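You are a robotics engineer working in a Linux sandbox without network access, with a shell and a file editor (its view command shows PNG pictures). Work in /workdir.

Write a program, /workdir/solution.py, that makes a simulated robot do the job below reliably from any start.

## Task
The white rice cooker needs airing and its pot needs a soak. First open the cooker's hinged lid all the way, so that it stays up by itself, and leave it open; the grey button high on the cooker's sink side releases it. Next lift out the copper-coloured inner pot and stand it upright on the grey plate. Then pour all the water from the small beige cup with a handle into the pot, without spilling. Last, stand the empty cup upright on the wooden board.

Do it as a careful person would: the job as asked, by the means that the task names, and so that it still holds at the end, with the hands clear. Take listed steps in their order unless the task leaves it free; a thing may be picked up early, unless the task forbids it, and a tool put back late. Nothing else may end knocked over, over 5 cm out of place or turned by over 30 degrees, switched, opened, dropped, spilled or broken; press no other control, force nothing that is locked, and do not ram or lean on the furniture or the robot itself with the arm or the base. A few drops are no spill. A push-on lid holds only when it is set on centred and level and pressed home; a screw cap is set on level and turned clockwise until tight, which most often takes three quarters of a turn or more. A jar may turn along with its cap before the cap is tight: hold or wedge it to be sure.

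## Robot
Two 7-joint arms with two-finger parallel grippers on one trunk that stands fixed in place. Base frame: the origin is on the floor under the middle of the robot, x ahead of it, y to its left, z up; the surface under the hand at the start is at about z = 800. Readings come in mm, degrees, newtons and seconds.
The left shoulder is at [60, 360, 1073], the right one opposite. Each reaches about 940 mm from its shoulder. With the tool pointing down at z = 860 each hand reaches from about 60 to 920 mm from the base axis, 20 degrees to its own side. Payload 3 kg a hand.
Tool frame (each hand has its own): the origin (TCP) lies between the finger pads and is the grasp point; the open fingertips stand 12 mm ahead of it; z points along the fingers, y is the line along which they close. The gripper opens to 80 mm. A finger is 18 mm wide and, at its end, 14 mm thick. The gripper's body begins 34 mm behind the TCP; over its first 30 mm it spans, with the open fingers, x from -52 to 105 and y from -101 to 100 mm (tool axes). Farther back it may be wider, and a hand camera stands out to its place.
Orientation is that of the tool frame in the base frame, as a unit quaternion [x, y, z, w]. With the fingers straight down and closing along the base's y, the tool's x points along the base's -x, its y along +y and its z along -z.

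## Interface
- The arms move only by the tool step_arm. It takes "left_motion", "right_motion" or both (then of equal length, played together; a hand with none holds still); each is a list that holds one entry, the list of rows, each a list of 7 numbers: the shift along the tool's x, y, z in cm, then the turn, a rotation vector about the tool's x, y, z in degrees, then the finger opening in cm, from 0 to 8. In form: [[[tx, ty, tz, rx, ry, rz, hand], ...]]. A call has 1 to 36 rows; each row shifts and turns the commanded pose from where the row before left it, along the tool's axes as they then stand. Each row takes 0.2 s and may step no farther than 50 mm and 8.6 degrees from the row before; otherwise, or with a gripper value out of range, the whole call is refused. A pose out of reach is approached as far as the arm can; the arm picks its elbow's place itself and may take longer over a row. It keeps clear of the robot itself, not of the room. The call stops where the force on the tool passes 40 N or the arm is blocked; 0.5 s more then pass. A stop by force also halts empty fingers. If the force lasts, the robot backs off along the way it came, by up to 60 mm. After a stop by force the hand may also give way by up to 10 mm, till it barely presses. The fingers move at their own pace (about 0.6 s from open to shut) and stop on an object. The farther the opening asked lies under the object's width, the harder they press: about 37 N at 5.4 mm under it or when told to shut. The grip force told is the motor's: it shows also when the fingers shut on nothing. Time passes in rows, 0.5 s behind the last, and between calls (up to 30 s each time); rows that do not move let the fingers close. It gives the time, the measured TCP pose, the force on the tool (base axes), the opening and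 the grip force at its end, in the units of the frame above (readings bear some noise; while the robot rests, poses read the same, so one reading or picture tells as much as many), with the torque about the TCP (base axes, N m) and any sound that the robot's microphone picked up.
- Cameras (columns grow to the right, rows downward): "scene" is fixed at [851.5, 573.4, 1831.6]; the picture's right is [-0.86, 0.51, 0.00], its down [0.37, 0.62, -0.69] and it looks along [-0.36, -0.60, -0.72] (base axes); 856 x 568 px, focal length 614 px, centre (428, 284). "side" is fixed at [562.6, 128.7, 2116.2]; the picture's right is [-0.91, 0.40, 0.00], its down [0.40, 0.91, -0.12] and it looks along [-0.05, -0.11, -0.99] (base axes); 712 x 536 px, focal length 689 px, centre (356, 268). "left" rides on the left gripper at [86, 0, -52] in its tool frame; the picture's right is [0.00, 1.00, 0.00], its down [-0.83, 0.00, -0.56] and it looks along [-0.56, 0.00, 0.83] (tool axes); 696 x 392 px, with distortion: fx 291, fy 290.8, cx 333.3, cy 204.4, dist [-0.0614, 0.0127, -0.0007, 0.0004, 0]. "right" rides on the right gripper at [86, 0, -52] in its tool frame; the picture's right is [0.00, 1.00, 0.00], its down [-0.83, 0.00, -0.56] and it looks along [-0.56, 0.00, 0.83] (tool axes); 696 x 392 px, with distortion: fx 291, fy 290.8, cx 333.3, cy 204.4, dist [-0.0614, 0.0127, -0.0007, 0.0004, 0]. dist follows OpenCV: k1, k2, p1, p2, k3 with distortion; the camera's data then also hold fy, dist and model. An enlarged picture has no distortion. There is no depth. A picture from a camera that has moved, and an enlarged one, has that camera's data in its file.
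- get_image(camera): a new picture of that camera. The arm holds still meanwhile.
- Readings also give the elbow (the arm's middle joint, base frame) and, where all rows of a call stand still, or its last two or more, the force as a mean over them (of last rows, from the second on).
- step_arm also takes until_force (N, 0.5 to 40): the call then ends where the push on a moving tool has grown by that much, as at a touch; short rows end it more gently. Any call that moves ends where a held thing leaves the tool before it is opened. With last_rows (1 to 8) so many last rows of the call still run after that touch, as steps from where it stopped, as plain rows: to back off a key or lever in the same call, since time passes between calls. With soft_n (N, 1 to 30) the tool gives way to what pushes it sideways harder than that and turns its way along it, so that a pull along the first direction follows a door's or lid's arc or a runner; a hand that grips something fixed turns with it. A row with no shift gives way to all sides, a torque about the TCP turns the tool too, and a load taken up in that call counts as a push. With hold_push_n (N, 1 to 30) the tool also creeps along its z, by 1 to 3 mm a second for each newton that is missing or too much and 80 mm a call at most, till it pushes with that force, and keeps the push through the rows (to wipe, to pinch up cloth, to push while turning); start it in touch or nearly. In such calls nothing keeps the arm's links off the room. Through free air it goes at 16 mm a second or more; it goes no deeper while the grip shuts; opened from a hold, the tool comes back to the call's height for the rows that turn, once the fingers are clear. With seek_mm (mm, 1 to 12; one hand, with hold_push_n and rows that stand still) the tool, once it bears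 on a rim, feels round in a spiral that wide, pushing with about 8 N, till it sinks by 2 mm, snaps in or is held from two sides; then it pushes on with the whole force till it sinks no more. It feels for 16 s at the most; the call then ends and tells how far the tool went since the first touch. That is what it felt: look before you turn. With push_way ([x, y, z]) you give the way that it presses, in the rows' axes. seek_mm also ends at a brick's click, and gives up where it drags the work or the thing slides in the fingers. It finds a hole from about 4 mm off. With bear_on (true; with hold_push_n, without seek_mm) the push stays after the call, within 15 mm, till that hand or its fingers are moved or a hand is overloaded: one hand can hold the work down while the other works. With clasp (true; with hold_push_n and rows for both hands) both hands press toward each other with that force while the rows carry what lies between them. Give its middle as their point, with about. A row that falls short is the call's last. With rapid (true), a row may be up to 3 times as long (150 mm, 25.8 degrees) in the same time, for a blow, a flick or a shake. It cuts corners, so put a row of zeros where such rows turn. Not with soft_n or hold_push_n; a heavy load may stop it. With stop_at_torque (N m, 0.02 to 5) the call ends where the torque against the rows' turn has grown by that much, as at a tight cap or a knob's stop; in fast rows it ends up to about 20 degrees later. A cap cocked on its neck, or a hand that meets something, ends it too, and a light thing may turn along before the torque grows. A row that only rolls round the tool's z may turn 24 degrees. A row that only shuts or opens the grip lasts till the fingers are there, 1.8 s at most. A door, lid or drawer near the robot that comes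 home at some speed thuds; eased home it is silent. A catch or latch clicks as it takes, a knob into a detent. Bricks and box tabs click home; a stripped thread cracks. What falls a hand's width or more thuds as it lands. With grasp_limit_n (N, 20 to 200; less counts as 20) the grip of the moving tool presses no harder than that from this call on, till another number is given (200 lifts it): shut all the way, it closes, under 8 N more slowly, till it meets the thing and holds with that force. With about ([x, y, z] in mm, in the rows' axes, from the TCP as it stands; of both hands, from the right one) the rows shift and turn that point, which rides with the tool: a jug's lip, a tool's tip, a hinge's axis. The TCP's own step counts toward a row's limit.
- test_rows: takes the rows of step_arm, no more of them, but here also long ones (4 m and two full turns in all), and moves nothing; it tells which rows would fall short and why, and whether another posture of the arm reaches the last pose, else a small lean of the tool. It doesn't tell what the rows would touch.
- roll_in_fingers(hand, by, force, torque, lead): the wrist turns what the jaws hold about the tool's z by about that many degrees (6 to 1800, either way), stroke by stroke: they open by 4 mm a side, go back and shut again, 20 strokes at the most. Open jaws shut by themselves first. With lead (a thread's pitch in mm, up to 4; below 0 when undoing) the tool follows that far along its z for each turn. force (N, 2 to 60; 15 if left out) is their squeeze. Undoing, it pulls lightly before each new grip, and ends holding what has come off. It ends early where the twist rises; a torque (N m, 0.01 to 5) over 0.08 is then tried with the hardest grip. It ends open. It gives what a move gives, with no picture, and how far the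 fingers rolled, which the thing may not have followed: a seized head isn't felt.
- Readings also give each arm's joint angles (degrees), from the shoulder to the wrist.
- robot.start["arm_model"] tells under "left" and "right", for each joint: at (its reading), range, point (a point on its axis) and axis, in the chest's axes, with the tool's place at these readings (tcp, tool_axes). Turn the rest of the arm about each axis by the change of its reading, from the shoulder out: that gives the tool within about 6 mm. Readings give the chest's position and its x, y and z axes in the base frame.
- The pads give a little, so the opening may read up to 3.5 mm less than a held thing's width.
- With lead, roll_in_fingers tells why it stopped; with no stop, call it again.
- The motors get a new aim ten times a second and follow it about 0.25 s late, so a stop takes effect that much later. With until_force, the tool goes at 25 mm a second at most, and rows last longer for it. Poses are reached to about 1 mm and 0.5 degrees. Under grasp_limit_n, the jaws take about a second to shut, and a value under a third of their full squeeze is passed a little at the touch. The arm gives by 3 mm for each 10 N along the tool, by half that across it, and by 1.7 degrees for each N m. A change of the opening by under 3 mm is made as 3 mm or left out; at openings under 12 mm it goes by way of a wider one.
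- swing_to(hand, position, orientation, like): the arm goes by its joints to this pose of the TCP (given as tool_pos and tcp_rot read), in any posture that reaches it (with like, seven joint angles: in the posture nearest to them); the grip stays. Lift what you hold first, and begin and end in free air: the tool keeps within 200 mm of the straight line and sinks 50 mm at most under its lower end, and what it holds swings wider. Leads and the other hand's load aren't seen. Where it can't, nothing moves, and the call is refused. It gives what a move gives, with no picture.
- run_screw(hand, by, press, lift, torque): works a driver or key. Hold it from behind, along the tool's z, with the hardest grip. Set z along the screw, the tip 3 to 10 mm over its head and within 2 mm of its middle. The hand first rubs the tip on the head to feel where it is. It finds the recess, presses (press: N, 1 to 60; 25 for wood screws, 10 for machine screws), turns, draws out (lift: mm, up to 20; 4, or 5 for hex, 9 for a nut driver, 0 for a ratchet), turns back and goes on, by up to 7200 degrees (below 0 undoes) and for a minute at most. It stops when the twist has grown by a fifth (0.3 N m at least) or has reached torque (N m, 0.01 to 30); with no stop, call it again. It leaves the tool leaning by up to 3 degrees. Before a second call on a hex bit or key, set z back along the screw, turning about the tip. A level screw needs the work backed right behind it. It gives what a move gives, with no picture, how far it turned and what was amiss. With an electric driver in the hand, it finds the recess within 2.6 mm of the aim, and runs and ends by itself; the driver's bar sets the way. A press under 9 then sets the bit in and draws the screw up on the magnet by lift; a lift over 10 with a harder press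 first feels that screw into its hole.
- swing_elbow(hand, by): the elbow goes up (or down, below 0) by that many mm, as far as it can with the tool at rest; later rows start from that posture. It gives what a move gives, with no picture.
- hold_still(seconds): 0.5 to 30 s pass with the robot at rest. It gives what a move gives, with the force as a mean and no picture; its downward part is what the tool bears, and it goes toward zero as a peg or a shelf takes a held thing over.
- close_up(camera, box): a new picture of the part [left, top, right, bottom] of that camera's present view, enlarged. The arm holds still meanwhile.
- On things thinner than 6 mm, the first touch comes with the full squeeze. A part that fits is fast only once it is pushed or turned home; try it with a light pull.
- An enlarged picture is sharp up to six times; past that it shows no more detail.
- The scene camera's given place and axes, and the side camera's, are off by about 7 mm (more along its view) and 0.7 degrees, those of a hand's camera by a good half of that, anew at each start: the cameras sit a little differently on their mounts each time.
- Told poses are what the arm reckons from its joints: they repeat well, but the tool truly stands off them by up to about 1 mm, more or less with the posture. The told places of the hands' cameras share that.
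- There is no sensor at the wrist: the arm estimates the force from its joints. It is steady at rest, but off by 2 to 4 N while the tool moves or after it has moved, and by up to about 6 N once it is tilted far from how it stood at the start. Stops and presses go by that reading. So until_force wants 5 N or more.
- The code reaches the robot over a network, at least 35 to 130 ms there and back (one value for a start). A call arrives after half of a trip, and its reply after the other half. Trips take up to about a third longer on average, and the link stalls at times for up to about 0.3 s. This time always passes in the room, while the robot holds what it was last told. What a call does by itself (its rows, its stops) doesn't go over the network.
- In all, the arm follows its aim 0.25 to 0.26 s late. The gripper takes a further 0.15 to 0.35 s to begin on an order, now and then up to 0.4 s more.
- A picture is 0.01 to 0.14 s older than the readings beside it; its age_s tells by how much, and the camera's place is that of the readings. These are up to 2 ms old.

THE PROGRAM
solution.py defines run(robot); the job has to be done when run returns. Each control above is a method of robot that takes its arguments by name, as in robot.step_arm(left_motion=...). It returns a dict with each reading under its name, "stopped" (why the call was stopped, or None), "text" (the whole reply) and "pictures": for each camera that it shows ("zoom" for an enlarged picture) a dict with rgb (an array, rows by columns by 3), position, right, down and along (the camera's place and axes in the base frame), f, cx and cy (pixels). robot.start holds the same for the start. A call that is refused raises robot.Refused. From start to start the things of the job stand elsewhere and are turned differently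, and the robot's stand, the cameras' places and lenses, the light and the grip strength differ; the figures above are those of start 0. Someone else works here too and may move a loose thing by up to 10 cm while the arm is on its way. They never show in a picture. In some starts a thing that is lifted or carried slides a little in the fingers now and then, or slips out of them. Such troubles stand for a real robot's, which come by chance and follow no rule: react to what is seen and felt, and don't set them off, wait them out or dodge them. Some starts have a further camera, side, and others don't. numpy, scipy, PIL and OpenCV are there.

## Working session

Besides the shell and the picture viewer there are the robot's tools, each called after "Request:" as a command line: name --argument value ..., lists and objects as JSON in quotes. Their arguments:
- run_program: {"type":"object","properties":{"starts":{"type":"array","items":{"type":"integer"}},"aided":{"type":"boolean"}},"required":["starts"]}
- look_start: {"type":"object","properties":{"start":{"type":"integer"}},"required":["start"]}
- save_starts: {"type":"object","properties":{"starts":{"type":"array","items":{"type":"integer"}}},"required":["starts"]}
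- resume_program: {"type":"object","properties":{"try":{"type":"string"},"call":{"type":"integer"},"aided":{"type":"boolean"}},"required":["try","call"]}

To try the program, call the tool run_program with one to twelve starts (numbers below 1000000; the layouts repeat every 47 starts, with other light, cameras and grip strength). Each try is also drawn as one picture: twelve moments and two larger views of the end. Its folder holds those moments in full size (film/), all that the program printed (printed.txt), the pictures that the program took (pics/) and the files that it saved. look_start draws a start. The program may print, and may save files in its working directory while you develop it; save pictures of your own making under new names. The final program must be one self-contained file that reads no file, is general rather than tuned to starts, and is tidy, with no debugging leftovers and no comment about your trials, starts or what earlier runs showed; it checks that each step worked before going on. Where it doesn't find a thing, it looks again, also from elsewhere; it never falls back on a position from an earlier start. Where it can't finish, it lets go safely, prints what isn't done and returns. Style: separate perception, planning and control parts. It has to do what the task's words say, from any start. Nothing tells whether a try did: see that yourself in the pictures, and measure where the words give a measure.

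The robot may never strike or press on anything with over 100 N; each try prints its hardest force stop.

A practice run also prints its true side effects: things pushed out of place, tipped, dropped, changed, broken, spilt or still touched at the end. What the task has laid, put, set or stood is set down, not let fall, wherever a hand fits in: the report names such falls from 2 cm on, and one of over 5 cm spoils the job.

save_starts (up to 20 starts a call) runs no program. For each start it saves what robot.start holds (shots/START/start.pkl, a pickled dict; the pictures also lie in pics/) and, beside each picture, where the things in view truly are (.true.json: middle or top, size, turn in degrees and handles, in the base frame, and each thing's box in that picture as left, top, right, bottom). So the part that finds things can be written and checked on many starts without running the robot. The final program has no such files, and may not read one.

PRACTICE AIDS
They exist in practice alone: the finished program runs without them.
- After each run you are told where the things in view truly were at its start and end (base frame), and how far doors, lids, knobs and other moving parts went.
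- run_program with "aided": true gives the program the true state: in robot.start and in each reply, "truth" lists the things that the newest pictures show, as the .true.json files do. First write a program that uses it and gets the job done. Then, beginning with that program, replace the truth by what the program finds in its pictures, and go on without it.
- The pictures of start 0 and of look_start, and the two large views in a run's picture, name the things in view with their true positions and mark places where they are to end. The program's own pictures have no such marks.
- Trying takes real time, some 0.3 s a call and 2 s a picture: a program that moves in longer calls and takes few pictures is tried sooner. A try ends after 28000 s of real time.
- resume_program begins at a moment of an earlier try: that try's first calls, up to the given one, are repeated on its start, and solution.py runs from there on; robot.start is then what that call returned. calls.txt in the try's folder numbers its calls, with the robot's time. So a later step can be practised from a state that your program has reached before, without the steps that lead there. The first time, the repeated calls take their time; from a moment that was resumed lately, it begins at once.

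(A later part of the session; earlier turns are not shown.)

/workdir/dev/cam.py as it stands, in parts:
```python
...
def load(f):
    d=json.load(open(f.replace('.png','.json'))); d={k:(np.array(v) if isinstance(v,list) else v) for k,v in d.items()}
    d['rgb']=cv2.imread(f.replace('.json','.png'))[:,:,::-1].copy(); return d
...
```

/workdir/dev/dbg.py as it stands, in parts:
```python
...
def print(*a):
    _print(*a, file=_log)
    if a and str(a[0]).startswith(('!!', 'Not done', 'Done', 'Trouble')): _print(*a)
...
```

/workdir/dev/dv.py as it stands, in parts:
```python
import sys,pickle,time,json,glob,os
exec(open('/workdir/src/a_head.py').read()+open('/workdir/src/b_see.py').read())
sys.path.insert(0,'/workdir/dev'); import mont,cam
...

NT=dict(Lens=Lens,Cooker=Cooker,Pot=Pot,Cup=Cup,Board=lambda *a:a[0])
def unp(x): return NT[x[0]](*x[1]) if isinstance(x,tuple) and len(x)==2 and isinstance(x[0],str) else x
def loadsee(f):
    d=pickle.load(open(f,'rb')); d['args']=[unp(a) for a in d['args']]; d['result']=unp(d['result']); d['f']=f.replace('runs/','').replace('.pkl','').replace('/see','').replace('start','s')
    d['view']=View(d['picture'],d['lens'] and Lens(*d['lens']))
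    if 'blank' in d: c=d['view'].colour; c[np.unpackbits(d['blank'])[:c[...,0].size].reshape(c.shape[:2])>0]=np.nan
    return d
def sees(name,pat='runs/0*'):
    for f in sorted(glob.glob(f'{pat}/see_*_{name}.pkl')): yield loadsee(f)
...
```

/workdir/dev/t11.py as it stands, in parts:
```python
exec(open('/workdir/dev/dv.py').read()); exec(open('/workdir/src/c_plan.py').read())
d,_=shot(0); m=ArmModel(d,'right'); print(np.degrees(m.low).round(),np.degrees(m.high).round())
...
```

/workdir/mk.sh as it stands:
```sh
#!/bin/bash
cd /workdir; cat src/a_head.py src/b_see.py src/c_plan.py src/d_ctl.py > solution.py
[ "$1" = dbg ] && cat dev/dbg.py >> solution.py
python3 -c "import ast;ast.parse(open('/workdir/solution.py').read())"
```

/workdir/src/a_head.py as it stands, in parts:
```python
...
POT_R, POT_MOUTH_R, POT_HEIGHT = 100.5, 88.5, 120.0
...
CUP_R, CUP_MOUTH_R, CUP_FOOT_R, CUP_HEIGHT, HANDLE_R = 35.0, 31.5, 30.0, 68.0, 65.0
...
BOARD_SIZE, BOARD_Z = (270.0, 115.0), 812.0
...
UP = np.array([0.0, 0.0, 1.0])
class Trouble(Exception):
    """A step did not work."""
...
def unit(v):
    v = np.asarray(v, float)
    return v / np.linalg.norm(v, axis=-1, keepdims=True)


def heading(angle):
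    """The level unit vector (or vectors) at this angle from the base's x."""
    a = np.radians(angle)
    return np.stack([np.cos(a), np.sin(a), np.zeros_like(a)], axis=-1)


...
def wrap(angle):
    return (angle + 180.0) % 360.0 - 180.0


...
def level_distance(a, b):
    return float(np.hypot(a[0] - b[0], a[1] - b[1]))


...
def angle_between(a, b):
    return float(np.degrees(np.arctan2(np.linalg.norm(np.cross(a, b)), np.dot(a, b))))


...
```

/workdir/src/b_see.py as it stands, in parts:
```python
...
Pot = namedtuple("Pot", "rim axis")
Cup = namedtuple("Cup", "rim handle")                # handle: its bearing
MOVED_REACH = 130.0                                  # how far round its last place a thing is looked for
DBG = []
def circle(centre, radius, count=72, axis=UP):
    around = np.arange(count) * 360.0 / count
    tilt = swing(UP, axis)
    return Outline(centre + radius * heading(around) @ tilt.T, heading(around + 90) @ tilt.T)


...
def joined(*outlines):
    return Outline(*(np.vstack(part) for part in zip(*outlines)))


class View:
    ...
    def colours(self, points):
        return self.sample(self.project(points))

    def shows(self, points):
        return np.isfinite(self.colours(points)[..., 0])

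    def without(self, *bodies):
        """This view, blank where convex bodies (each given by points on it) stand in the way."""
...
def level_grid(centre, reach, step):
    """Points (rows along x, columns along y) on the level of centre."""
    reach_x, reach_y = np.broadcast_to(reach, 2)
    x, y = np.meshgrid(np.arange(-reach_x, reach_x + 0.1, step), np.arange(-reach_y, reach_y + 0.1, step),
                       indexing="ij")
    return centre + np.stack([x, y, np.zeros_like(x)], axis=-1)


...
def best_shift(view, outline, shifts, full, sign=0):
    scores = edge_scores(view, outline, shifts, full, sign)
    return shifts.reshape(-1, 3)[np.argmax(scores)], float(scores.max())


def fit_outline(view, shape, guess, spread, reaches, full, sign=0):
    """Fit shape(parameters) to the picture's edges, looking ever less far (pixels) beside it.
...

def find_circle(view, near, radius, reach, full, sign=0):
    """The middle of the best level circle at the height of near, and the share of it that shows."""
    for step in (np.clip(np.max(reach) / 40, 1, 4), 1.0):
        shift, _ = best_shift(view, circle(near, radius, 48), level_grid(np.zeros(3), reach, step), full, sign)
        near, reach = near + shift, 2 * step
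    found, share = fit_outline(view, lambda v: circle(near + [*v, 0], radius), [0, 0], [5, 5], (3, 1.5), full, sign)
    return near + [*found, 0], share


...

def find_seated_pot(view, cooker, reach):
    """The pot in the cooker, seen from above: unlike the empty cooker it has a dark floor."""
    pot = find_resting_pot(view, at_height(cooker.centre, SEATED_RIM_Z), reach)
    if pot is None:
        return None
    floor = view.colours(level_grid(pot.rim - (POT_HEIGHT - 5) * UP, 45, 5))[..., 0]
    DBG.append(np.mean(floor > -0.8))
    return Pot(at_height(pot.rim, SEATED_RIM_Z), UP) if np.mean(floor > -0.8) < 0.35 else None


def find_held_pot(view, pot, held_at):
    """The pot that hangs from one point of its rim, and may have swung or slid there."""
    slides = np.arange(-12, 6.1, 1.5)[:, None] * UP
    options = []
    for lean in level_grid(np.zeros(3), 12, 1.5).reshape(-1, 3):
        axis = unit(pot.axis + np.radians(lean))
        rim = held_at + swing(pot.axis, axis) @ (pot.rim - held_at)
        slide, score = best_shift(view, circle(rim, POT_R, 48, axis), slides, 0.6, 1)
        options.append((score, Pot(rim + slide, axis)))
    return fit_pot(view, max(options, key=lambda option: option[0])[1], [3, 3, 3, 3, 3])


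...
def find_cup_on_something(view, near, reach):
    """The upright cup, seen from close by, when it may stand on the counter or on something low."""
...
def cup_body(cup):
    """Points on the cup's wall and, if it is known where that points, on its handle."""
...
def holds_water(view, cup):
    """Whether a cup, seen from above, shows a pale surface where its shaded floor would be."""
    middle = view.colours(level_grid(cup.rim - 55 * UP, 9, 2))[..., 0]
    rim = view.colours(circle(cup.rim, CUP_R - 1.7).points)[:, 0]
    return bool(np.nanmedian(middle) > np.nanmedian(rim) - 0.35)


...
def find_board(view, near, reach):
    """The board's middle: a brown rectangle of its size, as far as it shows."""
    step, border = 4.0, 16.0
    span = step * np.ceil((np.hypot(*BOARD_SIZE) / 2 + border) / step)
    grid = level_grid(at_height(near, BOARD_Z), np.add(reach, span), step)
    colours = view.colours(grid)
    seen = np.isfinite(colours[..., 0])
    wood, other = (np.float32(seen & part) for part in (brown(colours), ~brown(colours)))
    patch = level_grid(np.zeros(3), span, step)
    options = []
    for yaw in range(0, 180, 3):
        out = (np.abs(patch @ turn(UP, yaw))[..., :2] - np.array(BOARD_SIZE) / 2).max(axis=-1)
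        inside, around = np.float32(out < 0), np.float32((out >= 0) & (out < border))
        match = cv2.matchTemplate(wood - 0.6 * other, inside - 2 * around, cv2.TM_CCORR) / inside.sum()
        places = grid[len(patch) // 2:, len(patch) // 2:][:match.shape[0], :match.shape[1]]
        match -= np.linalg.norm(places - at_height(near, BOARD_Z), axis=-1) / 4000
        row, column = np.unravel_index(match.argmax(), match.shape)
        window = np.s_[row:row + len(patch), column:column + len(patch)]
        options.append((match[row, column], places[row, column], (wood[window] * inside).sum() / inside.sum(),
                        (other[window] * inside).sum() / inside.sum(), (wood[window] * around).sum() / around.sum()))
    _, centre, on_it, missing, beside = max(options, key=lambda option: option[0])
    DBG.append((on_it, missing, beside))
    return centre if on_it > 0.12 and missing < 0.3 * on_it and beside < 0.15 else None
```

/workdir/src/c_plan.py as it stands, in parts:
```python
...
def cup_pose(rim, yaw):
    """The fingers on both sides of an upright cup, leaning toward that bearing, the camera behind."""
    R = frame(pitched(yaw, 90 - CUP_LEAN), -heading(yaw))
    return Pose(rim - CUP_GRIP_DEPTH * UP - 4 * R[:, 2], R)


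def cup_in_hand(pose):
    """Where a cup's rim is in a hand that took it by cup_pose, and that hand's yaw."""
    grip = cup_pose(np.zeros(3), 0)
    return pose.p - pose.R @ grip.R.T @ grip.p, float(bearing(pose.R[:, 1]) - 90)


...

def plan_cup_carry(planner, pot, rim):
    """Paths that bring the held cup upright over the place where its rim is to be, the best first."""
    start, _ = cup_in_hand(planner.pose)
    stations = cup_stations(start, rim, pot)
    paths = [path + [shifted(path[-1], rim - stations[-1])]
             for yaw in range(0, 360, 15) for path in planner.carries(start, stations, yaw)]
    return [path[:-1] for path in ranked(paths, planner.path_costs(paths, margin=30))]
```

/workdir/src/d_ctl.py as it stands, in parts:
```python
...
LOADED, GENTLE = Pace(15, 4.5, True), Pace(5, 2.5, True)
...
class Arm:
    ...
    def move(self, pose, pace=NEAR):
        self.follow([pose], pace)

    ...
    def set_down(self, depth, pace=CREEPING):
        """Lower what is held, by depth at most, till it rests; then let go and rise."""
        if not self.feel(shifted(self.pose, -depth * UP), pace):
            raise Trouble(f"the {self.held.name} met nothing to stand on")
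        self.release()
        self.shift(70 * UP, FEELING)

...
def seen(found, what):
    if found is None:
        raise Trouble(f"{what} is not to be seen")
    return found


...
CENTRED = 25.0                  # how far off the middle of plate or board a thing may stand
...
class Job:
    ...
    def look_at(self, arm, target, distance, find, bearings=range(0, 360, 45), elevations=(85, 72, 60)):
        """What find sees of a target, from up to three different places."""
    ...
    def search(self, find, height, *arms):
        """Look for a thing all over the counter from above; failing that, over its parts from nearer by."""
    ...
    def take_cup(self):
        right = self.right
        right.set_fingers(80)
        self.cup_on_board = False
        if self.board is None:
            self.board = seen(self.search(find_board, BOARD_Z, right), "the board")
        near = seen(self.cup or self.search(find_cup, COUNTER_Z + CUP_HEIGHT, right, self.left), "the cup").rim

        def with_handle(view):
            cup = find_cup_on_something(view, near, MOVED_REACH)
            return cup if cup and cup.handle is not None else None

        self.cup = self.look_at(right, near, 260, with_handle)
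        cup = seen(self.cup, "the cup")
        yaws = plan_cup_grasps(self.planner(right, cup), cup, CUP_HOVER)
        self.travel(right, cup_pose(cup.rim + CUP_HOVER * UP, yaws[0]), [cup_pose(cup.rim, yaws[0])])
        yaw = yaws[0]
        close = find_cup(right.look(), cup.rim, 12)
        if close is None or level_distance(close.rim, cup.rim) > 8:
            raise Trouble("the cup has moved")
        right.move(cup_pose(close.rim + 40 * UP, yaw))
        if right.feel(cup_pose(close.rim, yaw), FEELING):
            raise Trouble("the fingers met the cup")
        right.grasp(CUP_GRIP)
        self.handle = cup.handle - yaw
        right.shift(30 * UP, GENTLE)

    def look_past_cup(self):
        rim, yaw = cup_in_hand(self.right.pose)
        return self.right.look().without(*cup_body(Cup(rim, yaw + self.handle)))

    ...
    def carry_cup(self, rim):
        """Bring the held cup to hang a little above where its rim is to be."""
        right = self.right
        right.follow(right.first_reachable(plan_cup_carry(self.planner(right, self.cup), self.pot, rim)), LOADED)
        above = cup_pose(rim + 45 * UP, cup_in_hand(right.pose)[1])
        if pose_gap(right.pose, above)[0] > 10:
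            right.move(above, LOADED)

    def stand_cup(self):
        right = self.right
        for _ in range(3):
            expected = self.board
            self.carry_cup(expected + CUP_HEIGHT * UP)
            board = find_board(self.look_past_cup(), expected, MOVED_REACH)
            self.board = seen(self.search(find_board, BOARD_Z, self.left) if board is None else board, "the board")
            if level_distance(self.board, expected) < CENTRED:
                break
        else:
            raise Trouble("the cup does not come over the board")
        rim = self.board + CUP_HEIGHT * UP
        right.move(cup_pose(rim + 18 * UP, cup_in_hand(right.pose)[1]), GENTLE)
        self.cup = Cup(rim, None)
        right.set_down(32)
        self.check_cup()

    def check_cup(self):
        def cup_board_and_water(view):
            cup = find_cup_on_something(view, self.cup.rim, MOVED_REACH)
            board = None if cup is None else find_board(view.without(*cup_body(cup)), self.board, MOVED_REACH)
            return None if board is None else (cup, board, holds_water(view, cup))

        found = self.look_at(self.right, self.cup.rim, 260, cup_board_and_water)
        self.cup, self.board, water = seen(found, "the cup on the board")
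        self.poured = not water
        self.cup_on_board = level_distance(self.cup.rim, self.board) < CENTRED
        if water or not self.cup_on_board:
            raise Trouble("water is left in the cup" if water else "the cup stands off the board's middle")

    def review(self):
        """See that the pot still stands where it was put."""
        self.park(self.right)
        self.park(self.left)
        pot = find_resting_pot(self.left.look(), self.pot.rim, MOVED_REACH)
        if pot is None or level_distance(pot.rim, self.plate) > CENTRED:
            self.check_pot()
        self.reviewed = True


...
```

Request:
resume_program --try "025_start47" --call 21 --aided true

```text
start 47: the program ran to its end; ended at 173 s after 68 calls; force stops 0; side effects: none; picture: runs/026_start47/film.png
truly, at the start (base frame, mm): rice cooker lid middle [817.0, 60.0, 1016.0], turned to 1.5 degrees (shut 0.0, open 86.0); side plate middle [388.0, 228.0, 810.0], turned -68.0 degrees; cup middle [355.0, 8.0, 834.0], turned 60.0 degrees; wooden board middle [557.0, -347.0, 806.0], turned 113.0 degrees
truly, at the end (base frame, mm): rice cooker lid middle [839.0, -79.0, 1121.0], turned to 86.0 degrees (shut 0.0, open 86.0); inner pot middle [817.0, 60.0, 926.0], turned -93.0 degrees; side plate middle [388.0, 228.0, 810.0], turned -68.0 degrees; cup middle [355.0, 8.0, 834.0], turned 60.0 degrees; wooden board middle [557.0, -347.0, 806.0], turned 113.0 degrees; lid release button middle [795.0, 199.0, 963.0], slid to -0.0 (shut 0.0, open 5.0); rice cooker middle [817.0, 62.0, 894.0], turned -81.0 degrees; cook lever middle [793.0, 213.0, 885.0], slid to -0.0 (shut 0.0, open 14.0); plush cloth middle [618.0, 72.0, 806.0], its own corners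 [[529.0, 191.0, 803.0], [533.0, -43.0, 804.0], [595.0, -46.0, 808.0], [568.0, 189.0, 809.0]], 58% lying open; hand towel middle [619.0, -117.0, 811.0], its own corners [[540.0, -163.0, 803.0], [550.0, -168.0, 808.0], [554.0, -185.0, 809.0], [541.0, -161.0, 821.0]], 29% lying open; steel pot lid middle [921.0, 332.0, 811.0], turned -90.0 degrees; rice paddle middle [876.0, -282.0, 1054.0], turned 90.0 degrees; stove knob middle [761.0, -262.0, 850.0], turned to 0.0 degrees (shut 0.0, open 160.0); cast pot lid middle [1086.0, 19.0, 914.0], turned -78.0 degrees; deep bowl middle [921.0, 331.0, 740.0], turned -90.0 degrees; cast pot middle [1086.0, 19.0, 847.0], turned -90.0 degrees
truly, parts that move: rice cooker lid turns from 0 (shut) to 86 (open) degrees: 1.5 at the start, 1.5 to 86 on the way, 86 at the end; lid release button slides from 0 (shut) to 5 (open) mm: -0 at the start, -0 to 3.6 on the way, -0 at the end; cook lever slides from 0 (shut) to 14 (open) mm: -0 at the start, -0 to -0 on the way, -0 at the end; tap knob turns from 0 (shut) to 180 (open) degrees: 0 at the start, 0 to 0 on the way, 0 at the end; soap pump slides from 0 (shut) to 16 (open) mm: -0 at the start, -0 to -0 on the way, -0 at the end; right soap box clip turns from 0 (shut) to 90 (open) degrees: 60 at the start, 60 to 60 on the way, 60 at the end; stove knob turns from 0 (shut) to 160 (open) degrees: 0 at the start, 0 to 0 on the way, 0 at the end
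trial 0 0 [748.  125.1 994. ] 11.4 (None, None)
    10 [ 747.6  125.4 1003.3] 11.4 [ 0.1 -0.7 -1.2] [ 2.7  1.7 -0.7] (None, None)
    20 [ 748.5  124.3 1012.8] 11.3 [ 1.5 -3.5 -4.6] [ 5.1  0.3 -1. ] (None, None)
    30 [ 748.2  125.2 1024.1] 11.3 [ 1.5 -4.6 -4.6] [ 3.8 -0.2  1. ] (None, None)
    the pot slipped out of the left hand [ 747.5  125.9 1035.8]
trial 1 0 [748.2 125.4 994. ] 11.4 (None, None)
    55 [ 748.8  124.6 1047.4] 11.3 [ 4.2 -2.1 -7.5] [ 2.1  1.  -0.1] (None, None)
trial 2 0 [747.7 125.7 993.9] 11.4 (None, None)
    55 [ 748.4  125.1 1047.4] 11.3 [ 1.9 -3.9 -6.3] [4.7 0.5 0.6] (None, None)
trial 3 3 [747.1 126.7 994. ] 11.4 (None, None)
    55 [ 747.5  125.6 1046.7] 11.4 [ 5.1 -3.1 -5. ] [3.2 2.6 0.9] (None, None)
trial 4 3 [745.9 125.4 994.2] 11.4 (None, None)
    55 [ 746.8  125.  1047.5] 11.3 [ 2.5 -2.6 -6.4] [2.4 1.7 1.1] (None, None)
trial 5 -3 [749.2 123.7 994.1] 11.4 (None, None)
    55 [ 749.9  123.6 1048.9] 11.3 [ 2.4 -2.7 -5.7] [ 3.6  1.4 -0.7] (None, None)
trial 6 -3 [749.7 124.5 994.3] 11.4 (None, None)
    55 [ 750.4  124.2 1048.7] 11.3 [ 4.6 -2.8 -6.5] [ 2.7  2.6 -0.3] (None, None)
trial 7 0 [747.9 124.9 993.8] 11.4 (None, None)
    55 [ 748.4  124.6 1047.7] 11.3 [ 2.9 -2.9 -5.6] [ 2.8  2.3 -1.1] (None, None)
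trial 8 0 [747.6 124.5 994.1] 11.4 (None, None)
    55 [ 748.8  123.4 1048.4] 11.3 [ 3.6 -4.4 -4.8] [4.1 0.8 0.3] (None, None)
trial 9 -3 [750.  123.3 994.1] 11.4 (None, None)
    10 [ 749.4  122.9 1003.5] 11.3 [ 0.7 -1.6 -2.5] [ 3.7  2.4 -0.9] (None, None)
    20 [ 750.4  123.1 1013.3] 11.3 [ 1.2 -2.3 -6.2] [ 4.1  0.8 -0.8] (None, None)
    30 [ 750.3  123.3 1024.3] 11.3 [ 2.2 -3.  -4.8] [ 2.9 -0.6  0.9] (None, None)
    40 [ 750.2  123.  1035.1] 11.3 [ 1.4 -3.9 -4.9] [2.4 0.9 0. ] (None, None)
    50 [ 749.9  123.2 1043.3] 11.3 [ 1.9 -3.2 -6. ] [ 1.7  1.  -1.2] (None, None)
    60 [ 749.8  123.5 1054.3] 11.3 [ 2.4 -2.3 -5.2] [ 2.5  2.8 -0.7] (None, None)
    70 [ 750.   123.1 1063.8] 11.3 [ 4.5 -2.7 -5.9] [3.3 1.9 0.1] (None, None)
```

```bash
cd /workdir && python3 - <<'E'
p='src/b_see.py'; s=open(p).read()
s=s.replace('''MOVED_REACH = 130.0 ''','''Board = namedtuple("Board", "centre along")          # along: the bearing of its length
MOVED_REACH = 130.0 ''')
s=s.replace('''    """The board's middle: a brown rectangle of its size, as far as it shows."""''','''    """The board: a brown rectangle of its size, as far as it shows; where in doubt, the one nearest to near."""''')
s=s.replace("axis=-1) / 4000","axis=-1) / (10 * np.max(reach))")
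s=s.replace("options.append((match[row, column], places[row, column], (wood","options.append((match[row, column], Board(places[row, column], yaw), (wood")
s=s.replace("_, centre, on_it, missing","_, board, on_it, missing").replace("return centre if on_it","return board if on_it")
a=s.index('def find_circle('); b=s.index('def find_seated_pot')
s=s[:a]+'''def flange_edges(pot, count):
    """The edges of the pot's flange. It is lighter than the inside, and mostly darker than what lies around."""
    return joined(*(circle(pot.rim, radius, count, pot.axis) for radius in (POT_R, POT_MOUTH_R)))


def fit_pot(view, pot, spread):
    """The pot's rim and axis, refined from a close guess; None unless a dark mouth shows there."""
    def pose(v):
        return Pot(pot.rim + v[:3], unit(pot.axis + np.radians([*v[3:], 0])))

    found, share = fit_outline(view, lambda v: flange_edges(pose(v), 96), np.zeros(5), spread, (3, 2, 1.5), 0.3, 1)
    pot = pose(found)
    mouth = view.colours(np.vstack([circle(pot.rim, r, 36, pot.axis).points for r in (75, 92)]))[:, 0]
    mouth = mouth[np.isfinite(mouth)]
    in_sight = view.shows(flange_edges(pot, 96).points).mean()
    DBG.append((share, in_sight))
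    return pot if share > max(0.08, 0.2 * in_sight) and len(mouth) > 12 and np.median(mouth) < -0.8 else None


def find_resting_pot(view, near, reach, slack=1):
    """The pot that stands about level, with its rim within about slack of the height of near."""
    for step in (np.clip(np.max(reach) / 60, 2, 4), 1.0):
        shift, _ = best_shift(view, flange_edges(Pot(near, UP), 36), level_grid(np.zeros(3), reach, step), 0.5, 1)
        near, reach = near + shift, 2 * step
    return fit_pot(view, Pot(near, UP), [5, 5, slack, slack, slack])


'''+s[b:]
s=s.replace("best_shift(view, circle(rim, POT_R, 48, axis), slides, 0.6, 1)","best_shift(view, flange_edges(Pot(rim, axis), 48), slides, 0.5, 1)")
open(p,'w').write(s)
p='dev/dv.py'; s=open(p).read()
s=s.replace("Board=lambda *a:a[0]","Board=Board")
open(p,'w').write(s)
E
cat > dev/t12.py <<'E'
exec(open('/workdir/dev/dv.py').read())
def tpot(d):
    t=d['truth']['inner pot']; return np.array(t['centre'])+60*UP,t['tilt']
for name in ('find_seated_pot','find_resting_pot','find_held_pot'):
  rows={}
  for d in sees(name,sys.argv[1]):
    DBG.clear(); r=globals()[name](d['view'],*d['args']); o=d['result']; c,tilt=tpot(d)
    rim=lambda r: r.rim-60*r.axis+60*UP
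    key=('masked' if np.isnan(d['view'].colour).any() else 'free', 'hi' if d['view'].place[2]>1300 else 'lo', c[0]>650)
    rows.setdefault(key,[]).append((d['f'],None if r is None else [*(rim(r)-c),angle_between(r.axis,UP)-tilt,DBG[0][0]/DBG[0][1]],None if o is None else [*(rim(o)-c),angle_between(o.axis,UP)-tilt]))
  for k,v in rows.items():
    n=np.array([x[1] for x in v if x[1]]); o=np.array([x[2] for x in v if x[2]])
    print(name,k,len(v),'missed',[x[0] for x in v if not x[1]],'\n   new mean',n.mean(0),'max',np.abs(n).max(0),'min share',n[:,4].min().round(2),'\n   old mean',o.mean(0),'max',np.abs(o).max(0))
E
python3 dev/t12.py 'runs/02[2345]*'
```

```text
find_seated_pot ('free', 'lo', np.True_) 16 missed [] 
   new mean [0.1  0.28 0.   0.   0.48] max [2.74 2.34 0.   0.   0.52] min share 0.41 
   old mean [-0.07  0.15  0.    0.  ] max [2.04 6.22 0.   0.  ]
find_resting_pot ('free', 'lo', np.True_) 13 missed [] 
   new mean [ 0.33 -0.19 -0.72  0.    0.5 ] max [2.05 2.22 1.36 0.   0.53] min share 0.47 
   old mean [ 0.08 -0.69 -2.01  0.  ] max [1.56 2.39 3.1  0.  ]
find_resting_pot ('free', 'lo', np.False_) 25 missed [] 
   new mean [-0.83  1.96 -0.62 -1.04  0.43] max [8.66 7.98 2.07 2.   0.56] min share 0.31 
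   old mean [-0.38  2.65 -1.15 -1.04] max [5.53 7.98 3.16 2.  ]
find_resting_pot ('free', 'hi', np.False_) 22 missed ['022_s4_17_find_resting_pot', '023_s18_17_find_resting_pot'] 
   new mean [-1.5  -0.38 -1.81 -1.05  0.4 ] max [4.91 5.47 4.27 2.   0.5 ] min share 0.27 
   old mean [-0.62 -0.34 -2.19 -1.05] max [11.77  5.34  4.19  2.  ]
find_resting_pot ('masked', 'lo', np.False_) 12 missed [] 
   new mean [-1.12 -0.04 -0.39 -1.    0.45] max [12.28  5.44  1.65  2.    0.55] min share 0.26 
   old mean [-3.64  1.97 -0.74 -1.  ] max [16.05  9.34  1.87  2.  ]
find_held_pot ('free', 'lo', np.True_) 50 missed [] 
   new mean [0.38 0.44 0.11 0.17 0.56] max [4.59 6.67 4.08 2.47 0.74] min share 0.34 
   old mean [-0.39  0.97 -0.68  0.71] max [2.62 3.78 2.97 1.58]
find_held_pot ('free', 'lo', np.False_) 24 missed [] 
   new mean [-1.76 -1.39 -1.5   1.16  0.52] max [4.95 9.14 5.88 3.7  0.72] min share 0.33 
   old mean [-0.46  0.23 -2.63  0.71] max [4.41 5.5  7.91 3.64]
```

```bash
cd /workdir && python3 - <<'E'
p='src/b_see.py'; s=open(p).read()
a=s.index('def flange_edges('); b=s.index('def find_seated_pot')
s=s[:a]+'''def fit_pot(view, pot, spread):
    """The pot's rim and axis, refined from a close guess; None unless a dark mouth shows there."""
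    def pose(v):
        return Pot(pot.rim + v[:3], unit(pot.axis + np.radians([*v[3:], 0])))

    found, share = fit_outline(view, lambda v: circle(pose(v).rim, POT_R, 96, pose(v).axis), np.zeros(5),
                               spread, (5, 3, 1.5), 0.3, 1)
    pot = pose(found)
    mouth = view.colours(np.vstack([circle(pot.rim, r, 36, pot.axis).points for r in (75, 92)]))[:, 0]
    mouth = mouth[np.isfinite(mouth)]
    DBG.append((share, 1))
    return pot if share > 0.24 and len(mouth) > 12 and np.median(mouth) < -0.8 else None


def find_resting_pot(view, near, reach, slack=1):
    """The pot that stands about level, with its rim within about slack of the height of near."""
    for step in (np.clip(np.max(reach) / 60, 2, 4), 1.0):
        shift, _ = best_shift(view, circle(near, POT_R, 48), level_grid(np.zeros(3), reach, step), 0.6, 1)
        near, reach = near + shift, 2 * step
    return fit_pot(view, Pot(near, UP), [5, 5, slack, slack, slack])


'''+s[b:]
s=s.replace("best_shift(view, flange_edges(Pot(rim, axis), 48), slides, 0.5, 1)","best_shift(view, circle(rim, POT_R, 48, axis), slides, 0.6, 1)")
open(p,'w').write(s)

p='src/c_plan.py'; s=open(p).read()
s=s.replace('''def plan_cup_carry(''','''def spot_on_board(board, near):
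    """The place on the board's middle line, well short of its ends, that is nearest to near."""
    along = heading(board.along)
    return board.centre + np.clip((near - board.centre) @ along, -60, 60) * along


def plan_cup_carry(''')
open(p,'w').write(s)

p='src/d_ctl.py'; s=open(p).read()
a=s.index('    def stand_cup(self):'); b=s.index('    def review(self):')
s=s[:a]+'''    def stand_cup(self):
        right, spot = self.right, self.board.centre
        for _ in range(3):
            self.carry_cup(spot + CUP_HEIGHT * UP)
            self.board = seen(find_board(self.look_past_cup(), spot, MOVED_REACH)
                              or self.search(find_board, BOARD_Z, self.left), "the board")
            if level_distance(spot_on_board(self.board, spot), spot) < CENTRED:
                break
            spot = self.board.centre
        else:
            raise Trouble("the cup does not come over the board")
        rim = spot_on_board(self.board, spot) + CUP_HEIGHT * UP
        right.move(cup_pose(rim + 18 * UP, cup_in_hand(right.pose)[1]), GENTLE)
        right.set_down(32)
        self.cup = Cup(rim, None)
        self.check_cup()

    def check_cup(self):
        def cup_board_and_water(view):
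            cup = find_cup_on_something(view, self.cup.rim, MOVED_REACH)
            board = cup and find_board(view.without(*cup_body(cup)), cup.rim, MOVED_REACH + 60)
            return board and (cup, board, holds_water(view, cup))

        found = self.look_at(self.right, self.cup.rim, 260, cup_board_and_water)
        self.cup, self.board, water = seen(found, "the cup on the board")
        self.poured = not water
        self.cup_on_board = level_distance(self.cup.rim, spot_on_board(self.board, self.cup.rim)) < CENTRED
        if water or not self.cup_on_board:
            raise Trouble("water is left in the cup" if water else "the cup stands off the board's middle")

'''+s[b:]
s=s.replace('''        if self.board is None:
            self.board = seen(self.search(find_board, BOARD_Z, right), "the board")
''','''        self.board = seen(self.board or self.search(find_board, BOARD_Z, right), "the board")
''')
open(p,'w').write(s)
E
python3 dev/t12.py 'runs/02[45]*' | grep -v old; cat > /tmp/a.py <<'E'
exec(open('/workdir/dev/dv.py').read())
for f in sorted(glob.glob('runs/02[45]*/see_*find_board.pkl')):
    d=pickle.load(open(f,'rb')); d['result']=None; pickle.dump(d,open('/tmp/x.pkl','wb')); d=loadsee('/tmp/x.pkl')
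    if d['view'].place[2]>1000: continue
    t=d['truth']['wooden board']; c=np.array(t['centre']); DBG.clear(); r=find_board(d['view'],*d['args'])
    print(f[5:23],(d['args'][0]-c)[:2].round(),r and ((r.centre-c)[:2].round(),wrap(2*(r.along-t['yaw']))/2),np.round(np.float64(DBG),2))
E
python3 /tmp/a.py; ./mk.sh dbg
```

```text
find_seated_pot ('free', 'lo', np.True_) 16 missed [] 
   new mean [-0.08  0.15  0.    0.    0.85] max [2.05 6.18 0.   0.   0.98] min share 0.67 
find_resting_pot ('free', 'lo', np.False_) 13 missed [] 
   new mean [-0.54  1.99 -0.83 -1.    0.54] max [3.98 5.36 2.5  2.   0.8 ] min share 0.44 
find_resting_pot ('masked', 'lo', np.False_) 12 missed ['025_s49_19_find_resting_pot', '025_s50_19_find_resting_pot', '025_s52_19_find_resting_pot', '025_s64_19_find_resting_pot'] 
   new mean [ 0.44 -0.4  -0.87 -0.75  0.35] max [1.95 2.43 1.59 2.   0.43] min share 0.25 
find_resting_pot ('free', 'hi', np.False_) 10 missed [] 
   new mean [-0.79 -0.16 -2.43 -1.    0.79] max [3.6  5.4  4.23 2.   0.96] min share 0.49 
find_held_pot ('free', 'lo', np.True_) 25 missed [] 
   new mean [-0.67  1.12 -0.7   0.67  0.61] max [2.44 3.78 2.97 1.43 0.75] min share 0.44 
find_held_pot ('free', 'lo', np.False_) 12 missed [] 
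   new mean [-0.74  0.11 -2.48  0.2   0.62] max [3.42 5.5  5.15 1.27 0.9 ] min share 0.5 
024_start14/see_20 [-3.  0.] (array([-1., -6.]), 0.0) [[0.39 0.02 0.  ]]
024_start17/see_24 [-1. -1.] (array([ 1., -3.]), 1.0) [[0.57 0.02 0.  ]]
024_start7/see_20_ [-5.  1.] (array([ 1., -1.]), -2.0) [[0.43 0.02 0.  ]]
024_start8/see_21_ [-2.  0.] (array([ 4., -2.]), -18.0) [[0.14 0.04 0.  ]]
024_start8/see_23_ [-6.  8.] (array([ 4., -2.]), -12.0) [[0.13 0.03 0.  ]]
024_start8/see_25_ [-6.  8.] (array([ 4., -2.]), -12.0) [[0.13 0.03 0.  ]]
024_start8/see_27_ [-6.  8.] (array([8., 2.]), -12.0) [[0.13 0.03 0.  ]]
025_start47/see_21 [-3. -5.] (array([-1.,  1.]), -2.0) [[0.4  0.04 0.  ]]
025_start48/see_20 [-3.  0.] (array([-5., -2.]), 6.0) [[0.25 0.03 0.  ]]
025_start49/see_20 [-3. -1.] (array([-1.,  1.]), 2.0) [[0.63 0.05 0.  ]]
025_start50/see_20 [-1.  3.] (array([1., 1.]), 2.0) [[0.7  0.05 0.  ]]
025_start51/see_20 [-2. -2.] (array([0., 0.]), -1.0) [[0.76 0.04 0.  ]]
025_start52/see_20 [-9. -3.] (array([-11.,  -5.]), 2.0) [[0.41 0.05 0.  ]]
025_start55/see_20 [-6. -4.] (array([44.,  6.]), -23.0) [[0.24 0.06 0.01]]
025_start55/see_21 [44.  6.] (array([42., 32.]), -2.0) [[0.33 0.03 0.  ]]
025_start55/see_22 [58. 44.] (array([60., 46.]), -2.0) [[0.28 0.07 0.  ]]
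025_start55/see_24 [2. 8.] (array([8., 2.]), -20.0) [[0.24 0.06 0.01]]
025_start55/see_25 [60. 18.] (array([34., 28.]), -2.0) [[0.32 0.08 0.  ]]
025_start55/see_26 [2. 0.] (array([0., 2.]), 4.0) [[0.25 0.01 0.  ]]
025_start55/see_27 [56. 10.] (array([18., 12.]), 1.0) [[0.35 0.06 0.  ]]
025_start55/see_28 [-2. -4.] (array([-4., -2.]), 1.0) [[0.26 0.01 0.  ]]
025_start55/see_29 [44.  6.] (array([42., 32.]), -2.0) [[0.33 0.04 0.  ]]
025_start55/see_30 [58. 44.] (array([60., 46.]), -2.0) [[0.28 0.07 0.  ]]
025_start55/see_32 [-2.  8.] (array([12.,  2.]), -20.0) [[0.24 0.06 0.01]]
025_start55/see_33 [56. 18.] (array([34., 28.]), -2.0) [[0.32 0.08 0.  ]]
025_start55/see_34 [-2. -4.] (array([-4., -2.]), 4.0) [[0.25 0.01 0.  ]]
025_start55/see_35 [52. 10.] (array([18., 12.]), 1.0) [[0.35 0.06 0.  ]]
025_start55/see_36 [-2. -4.] (array([-4., -2.]), 1.0) [[0.25 0.01 0.  ]]
025_start64/see_20 [-5. -1.] (array([ 1., -3.]), 1.0) [[0.67 0.02 0.  ]]
```

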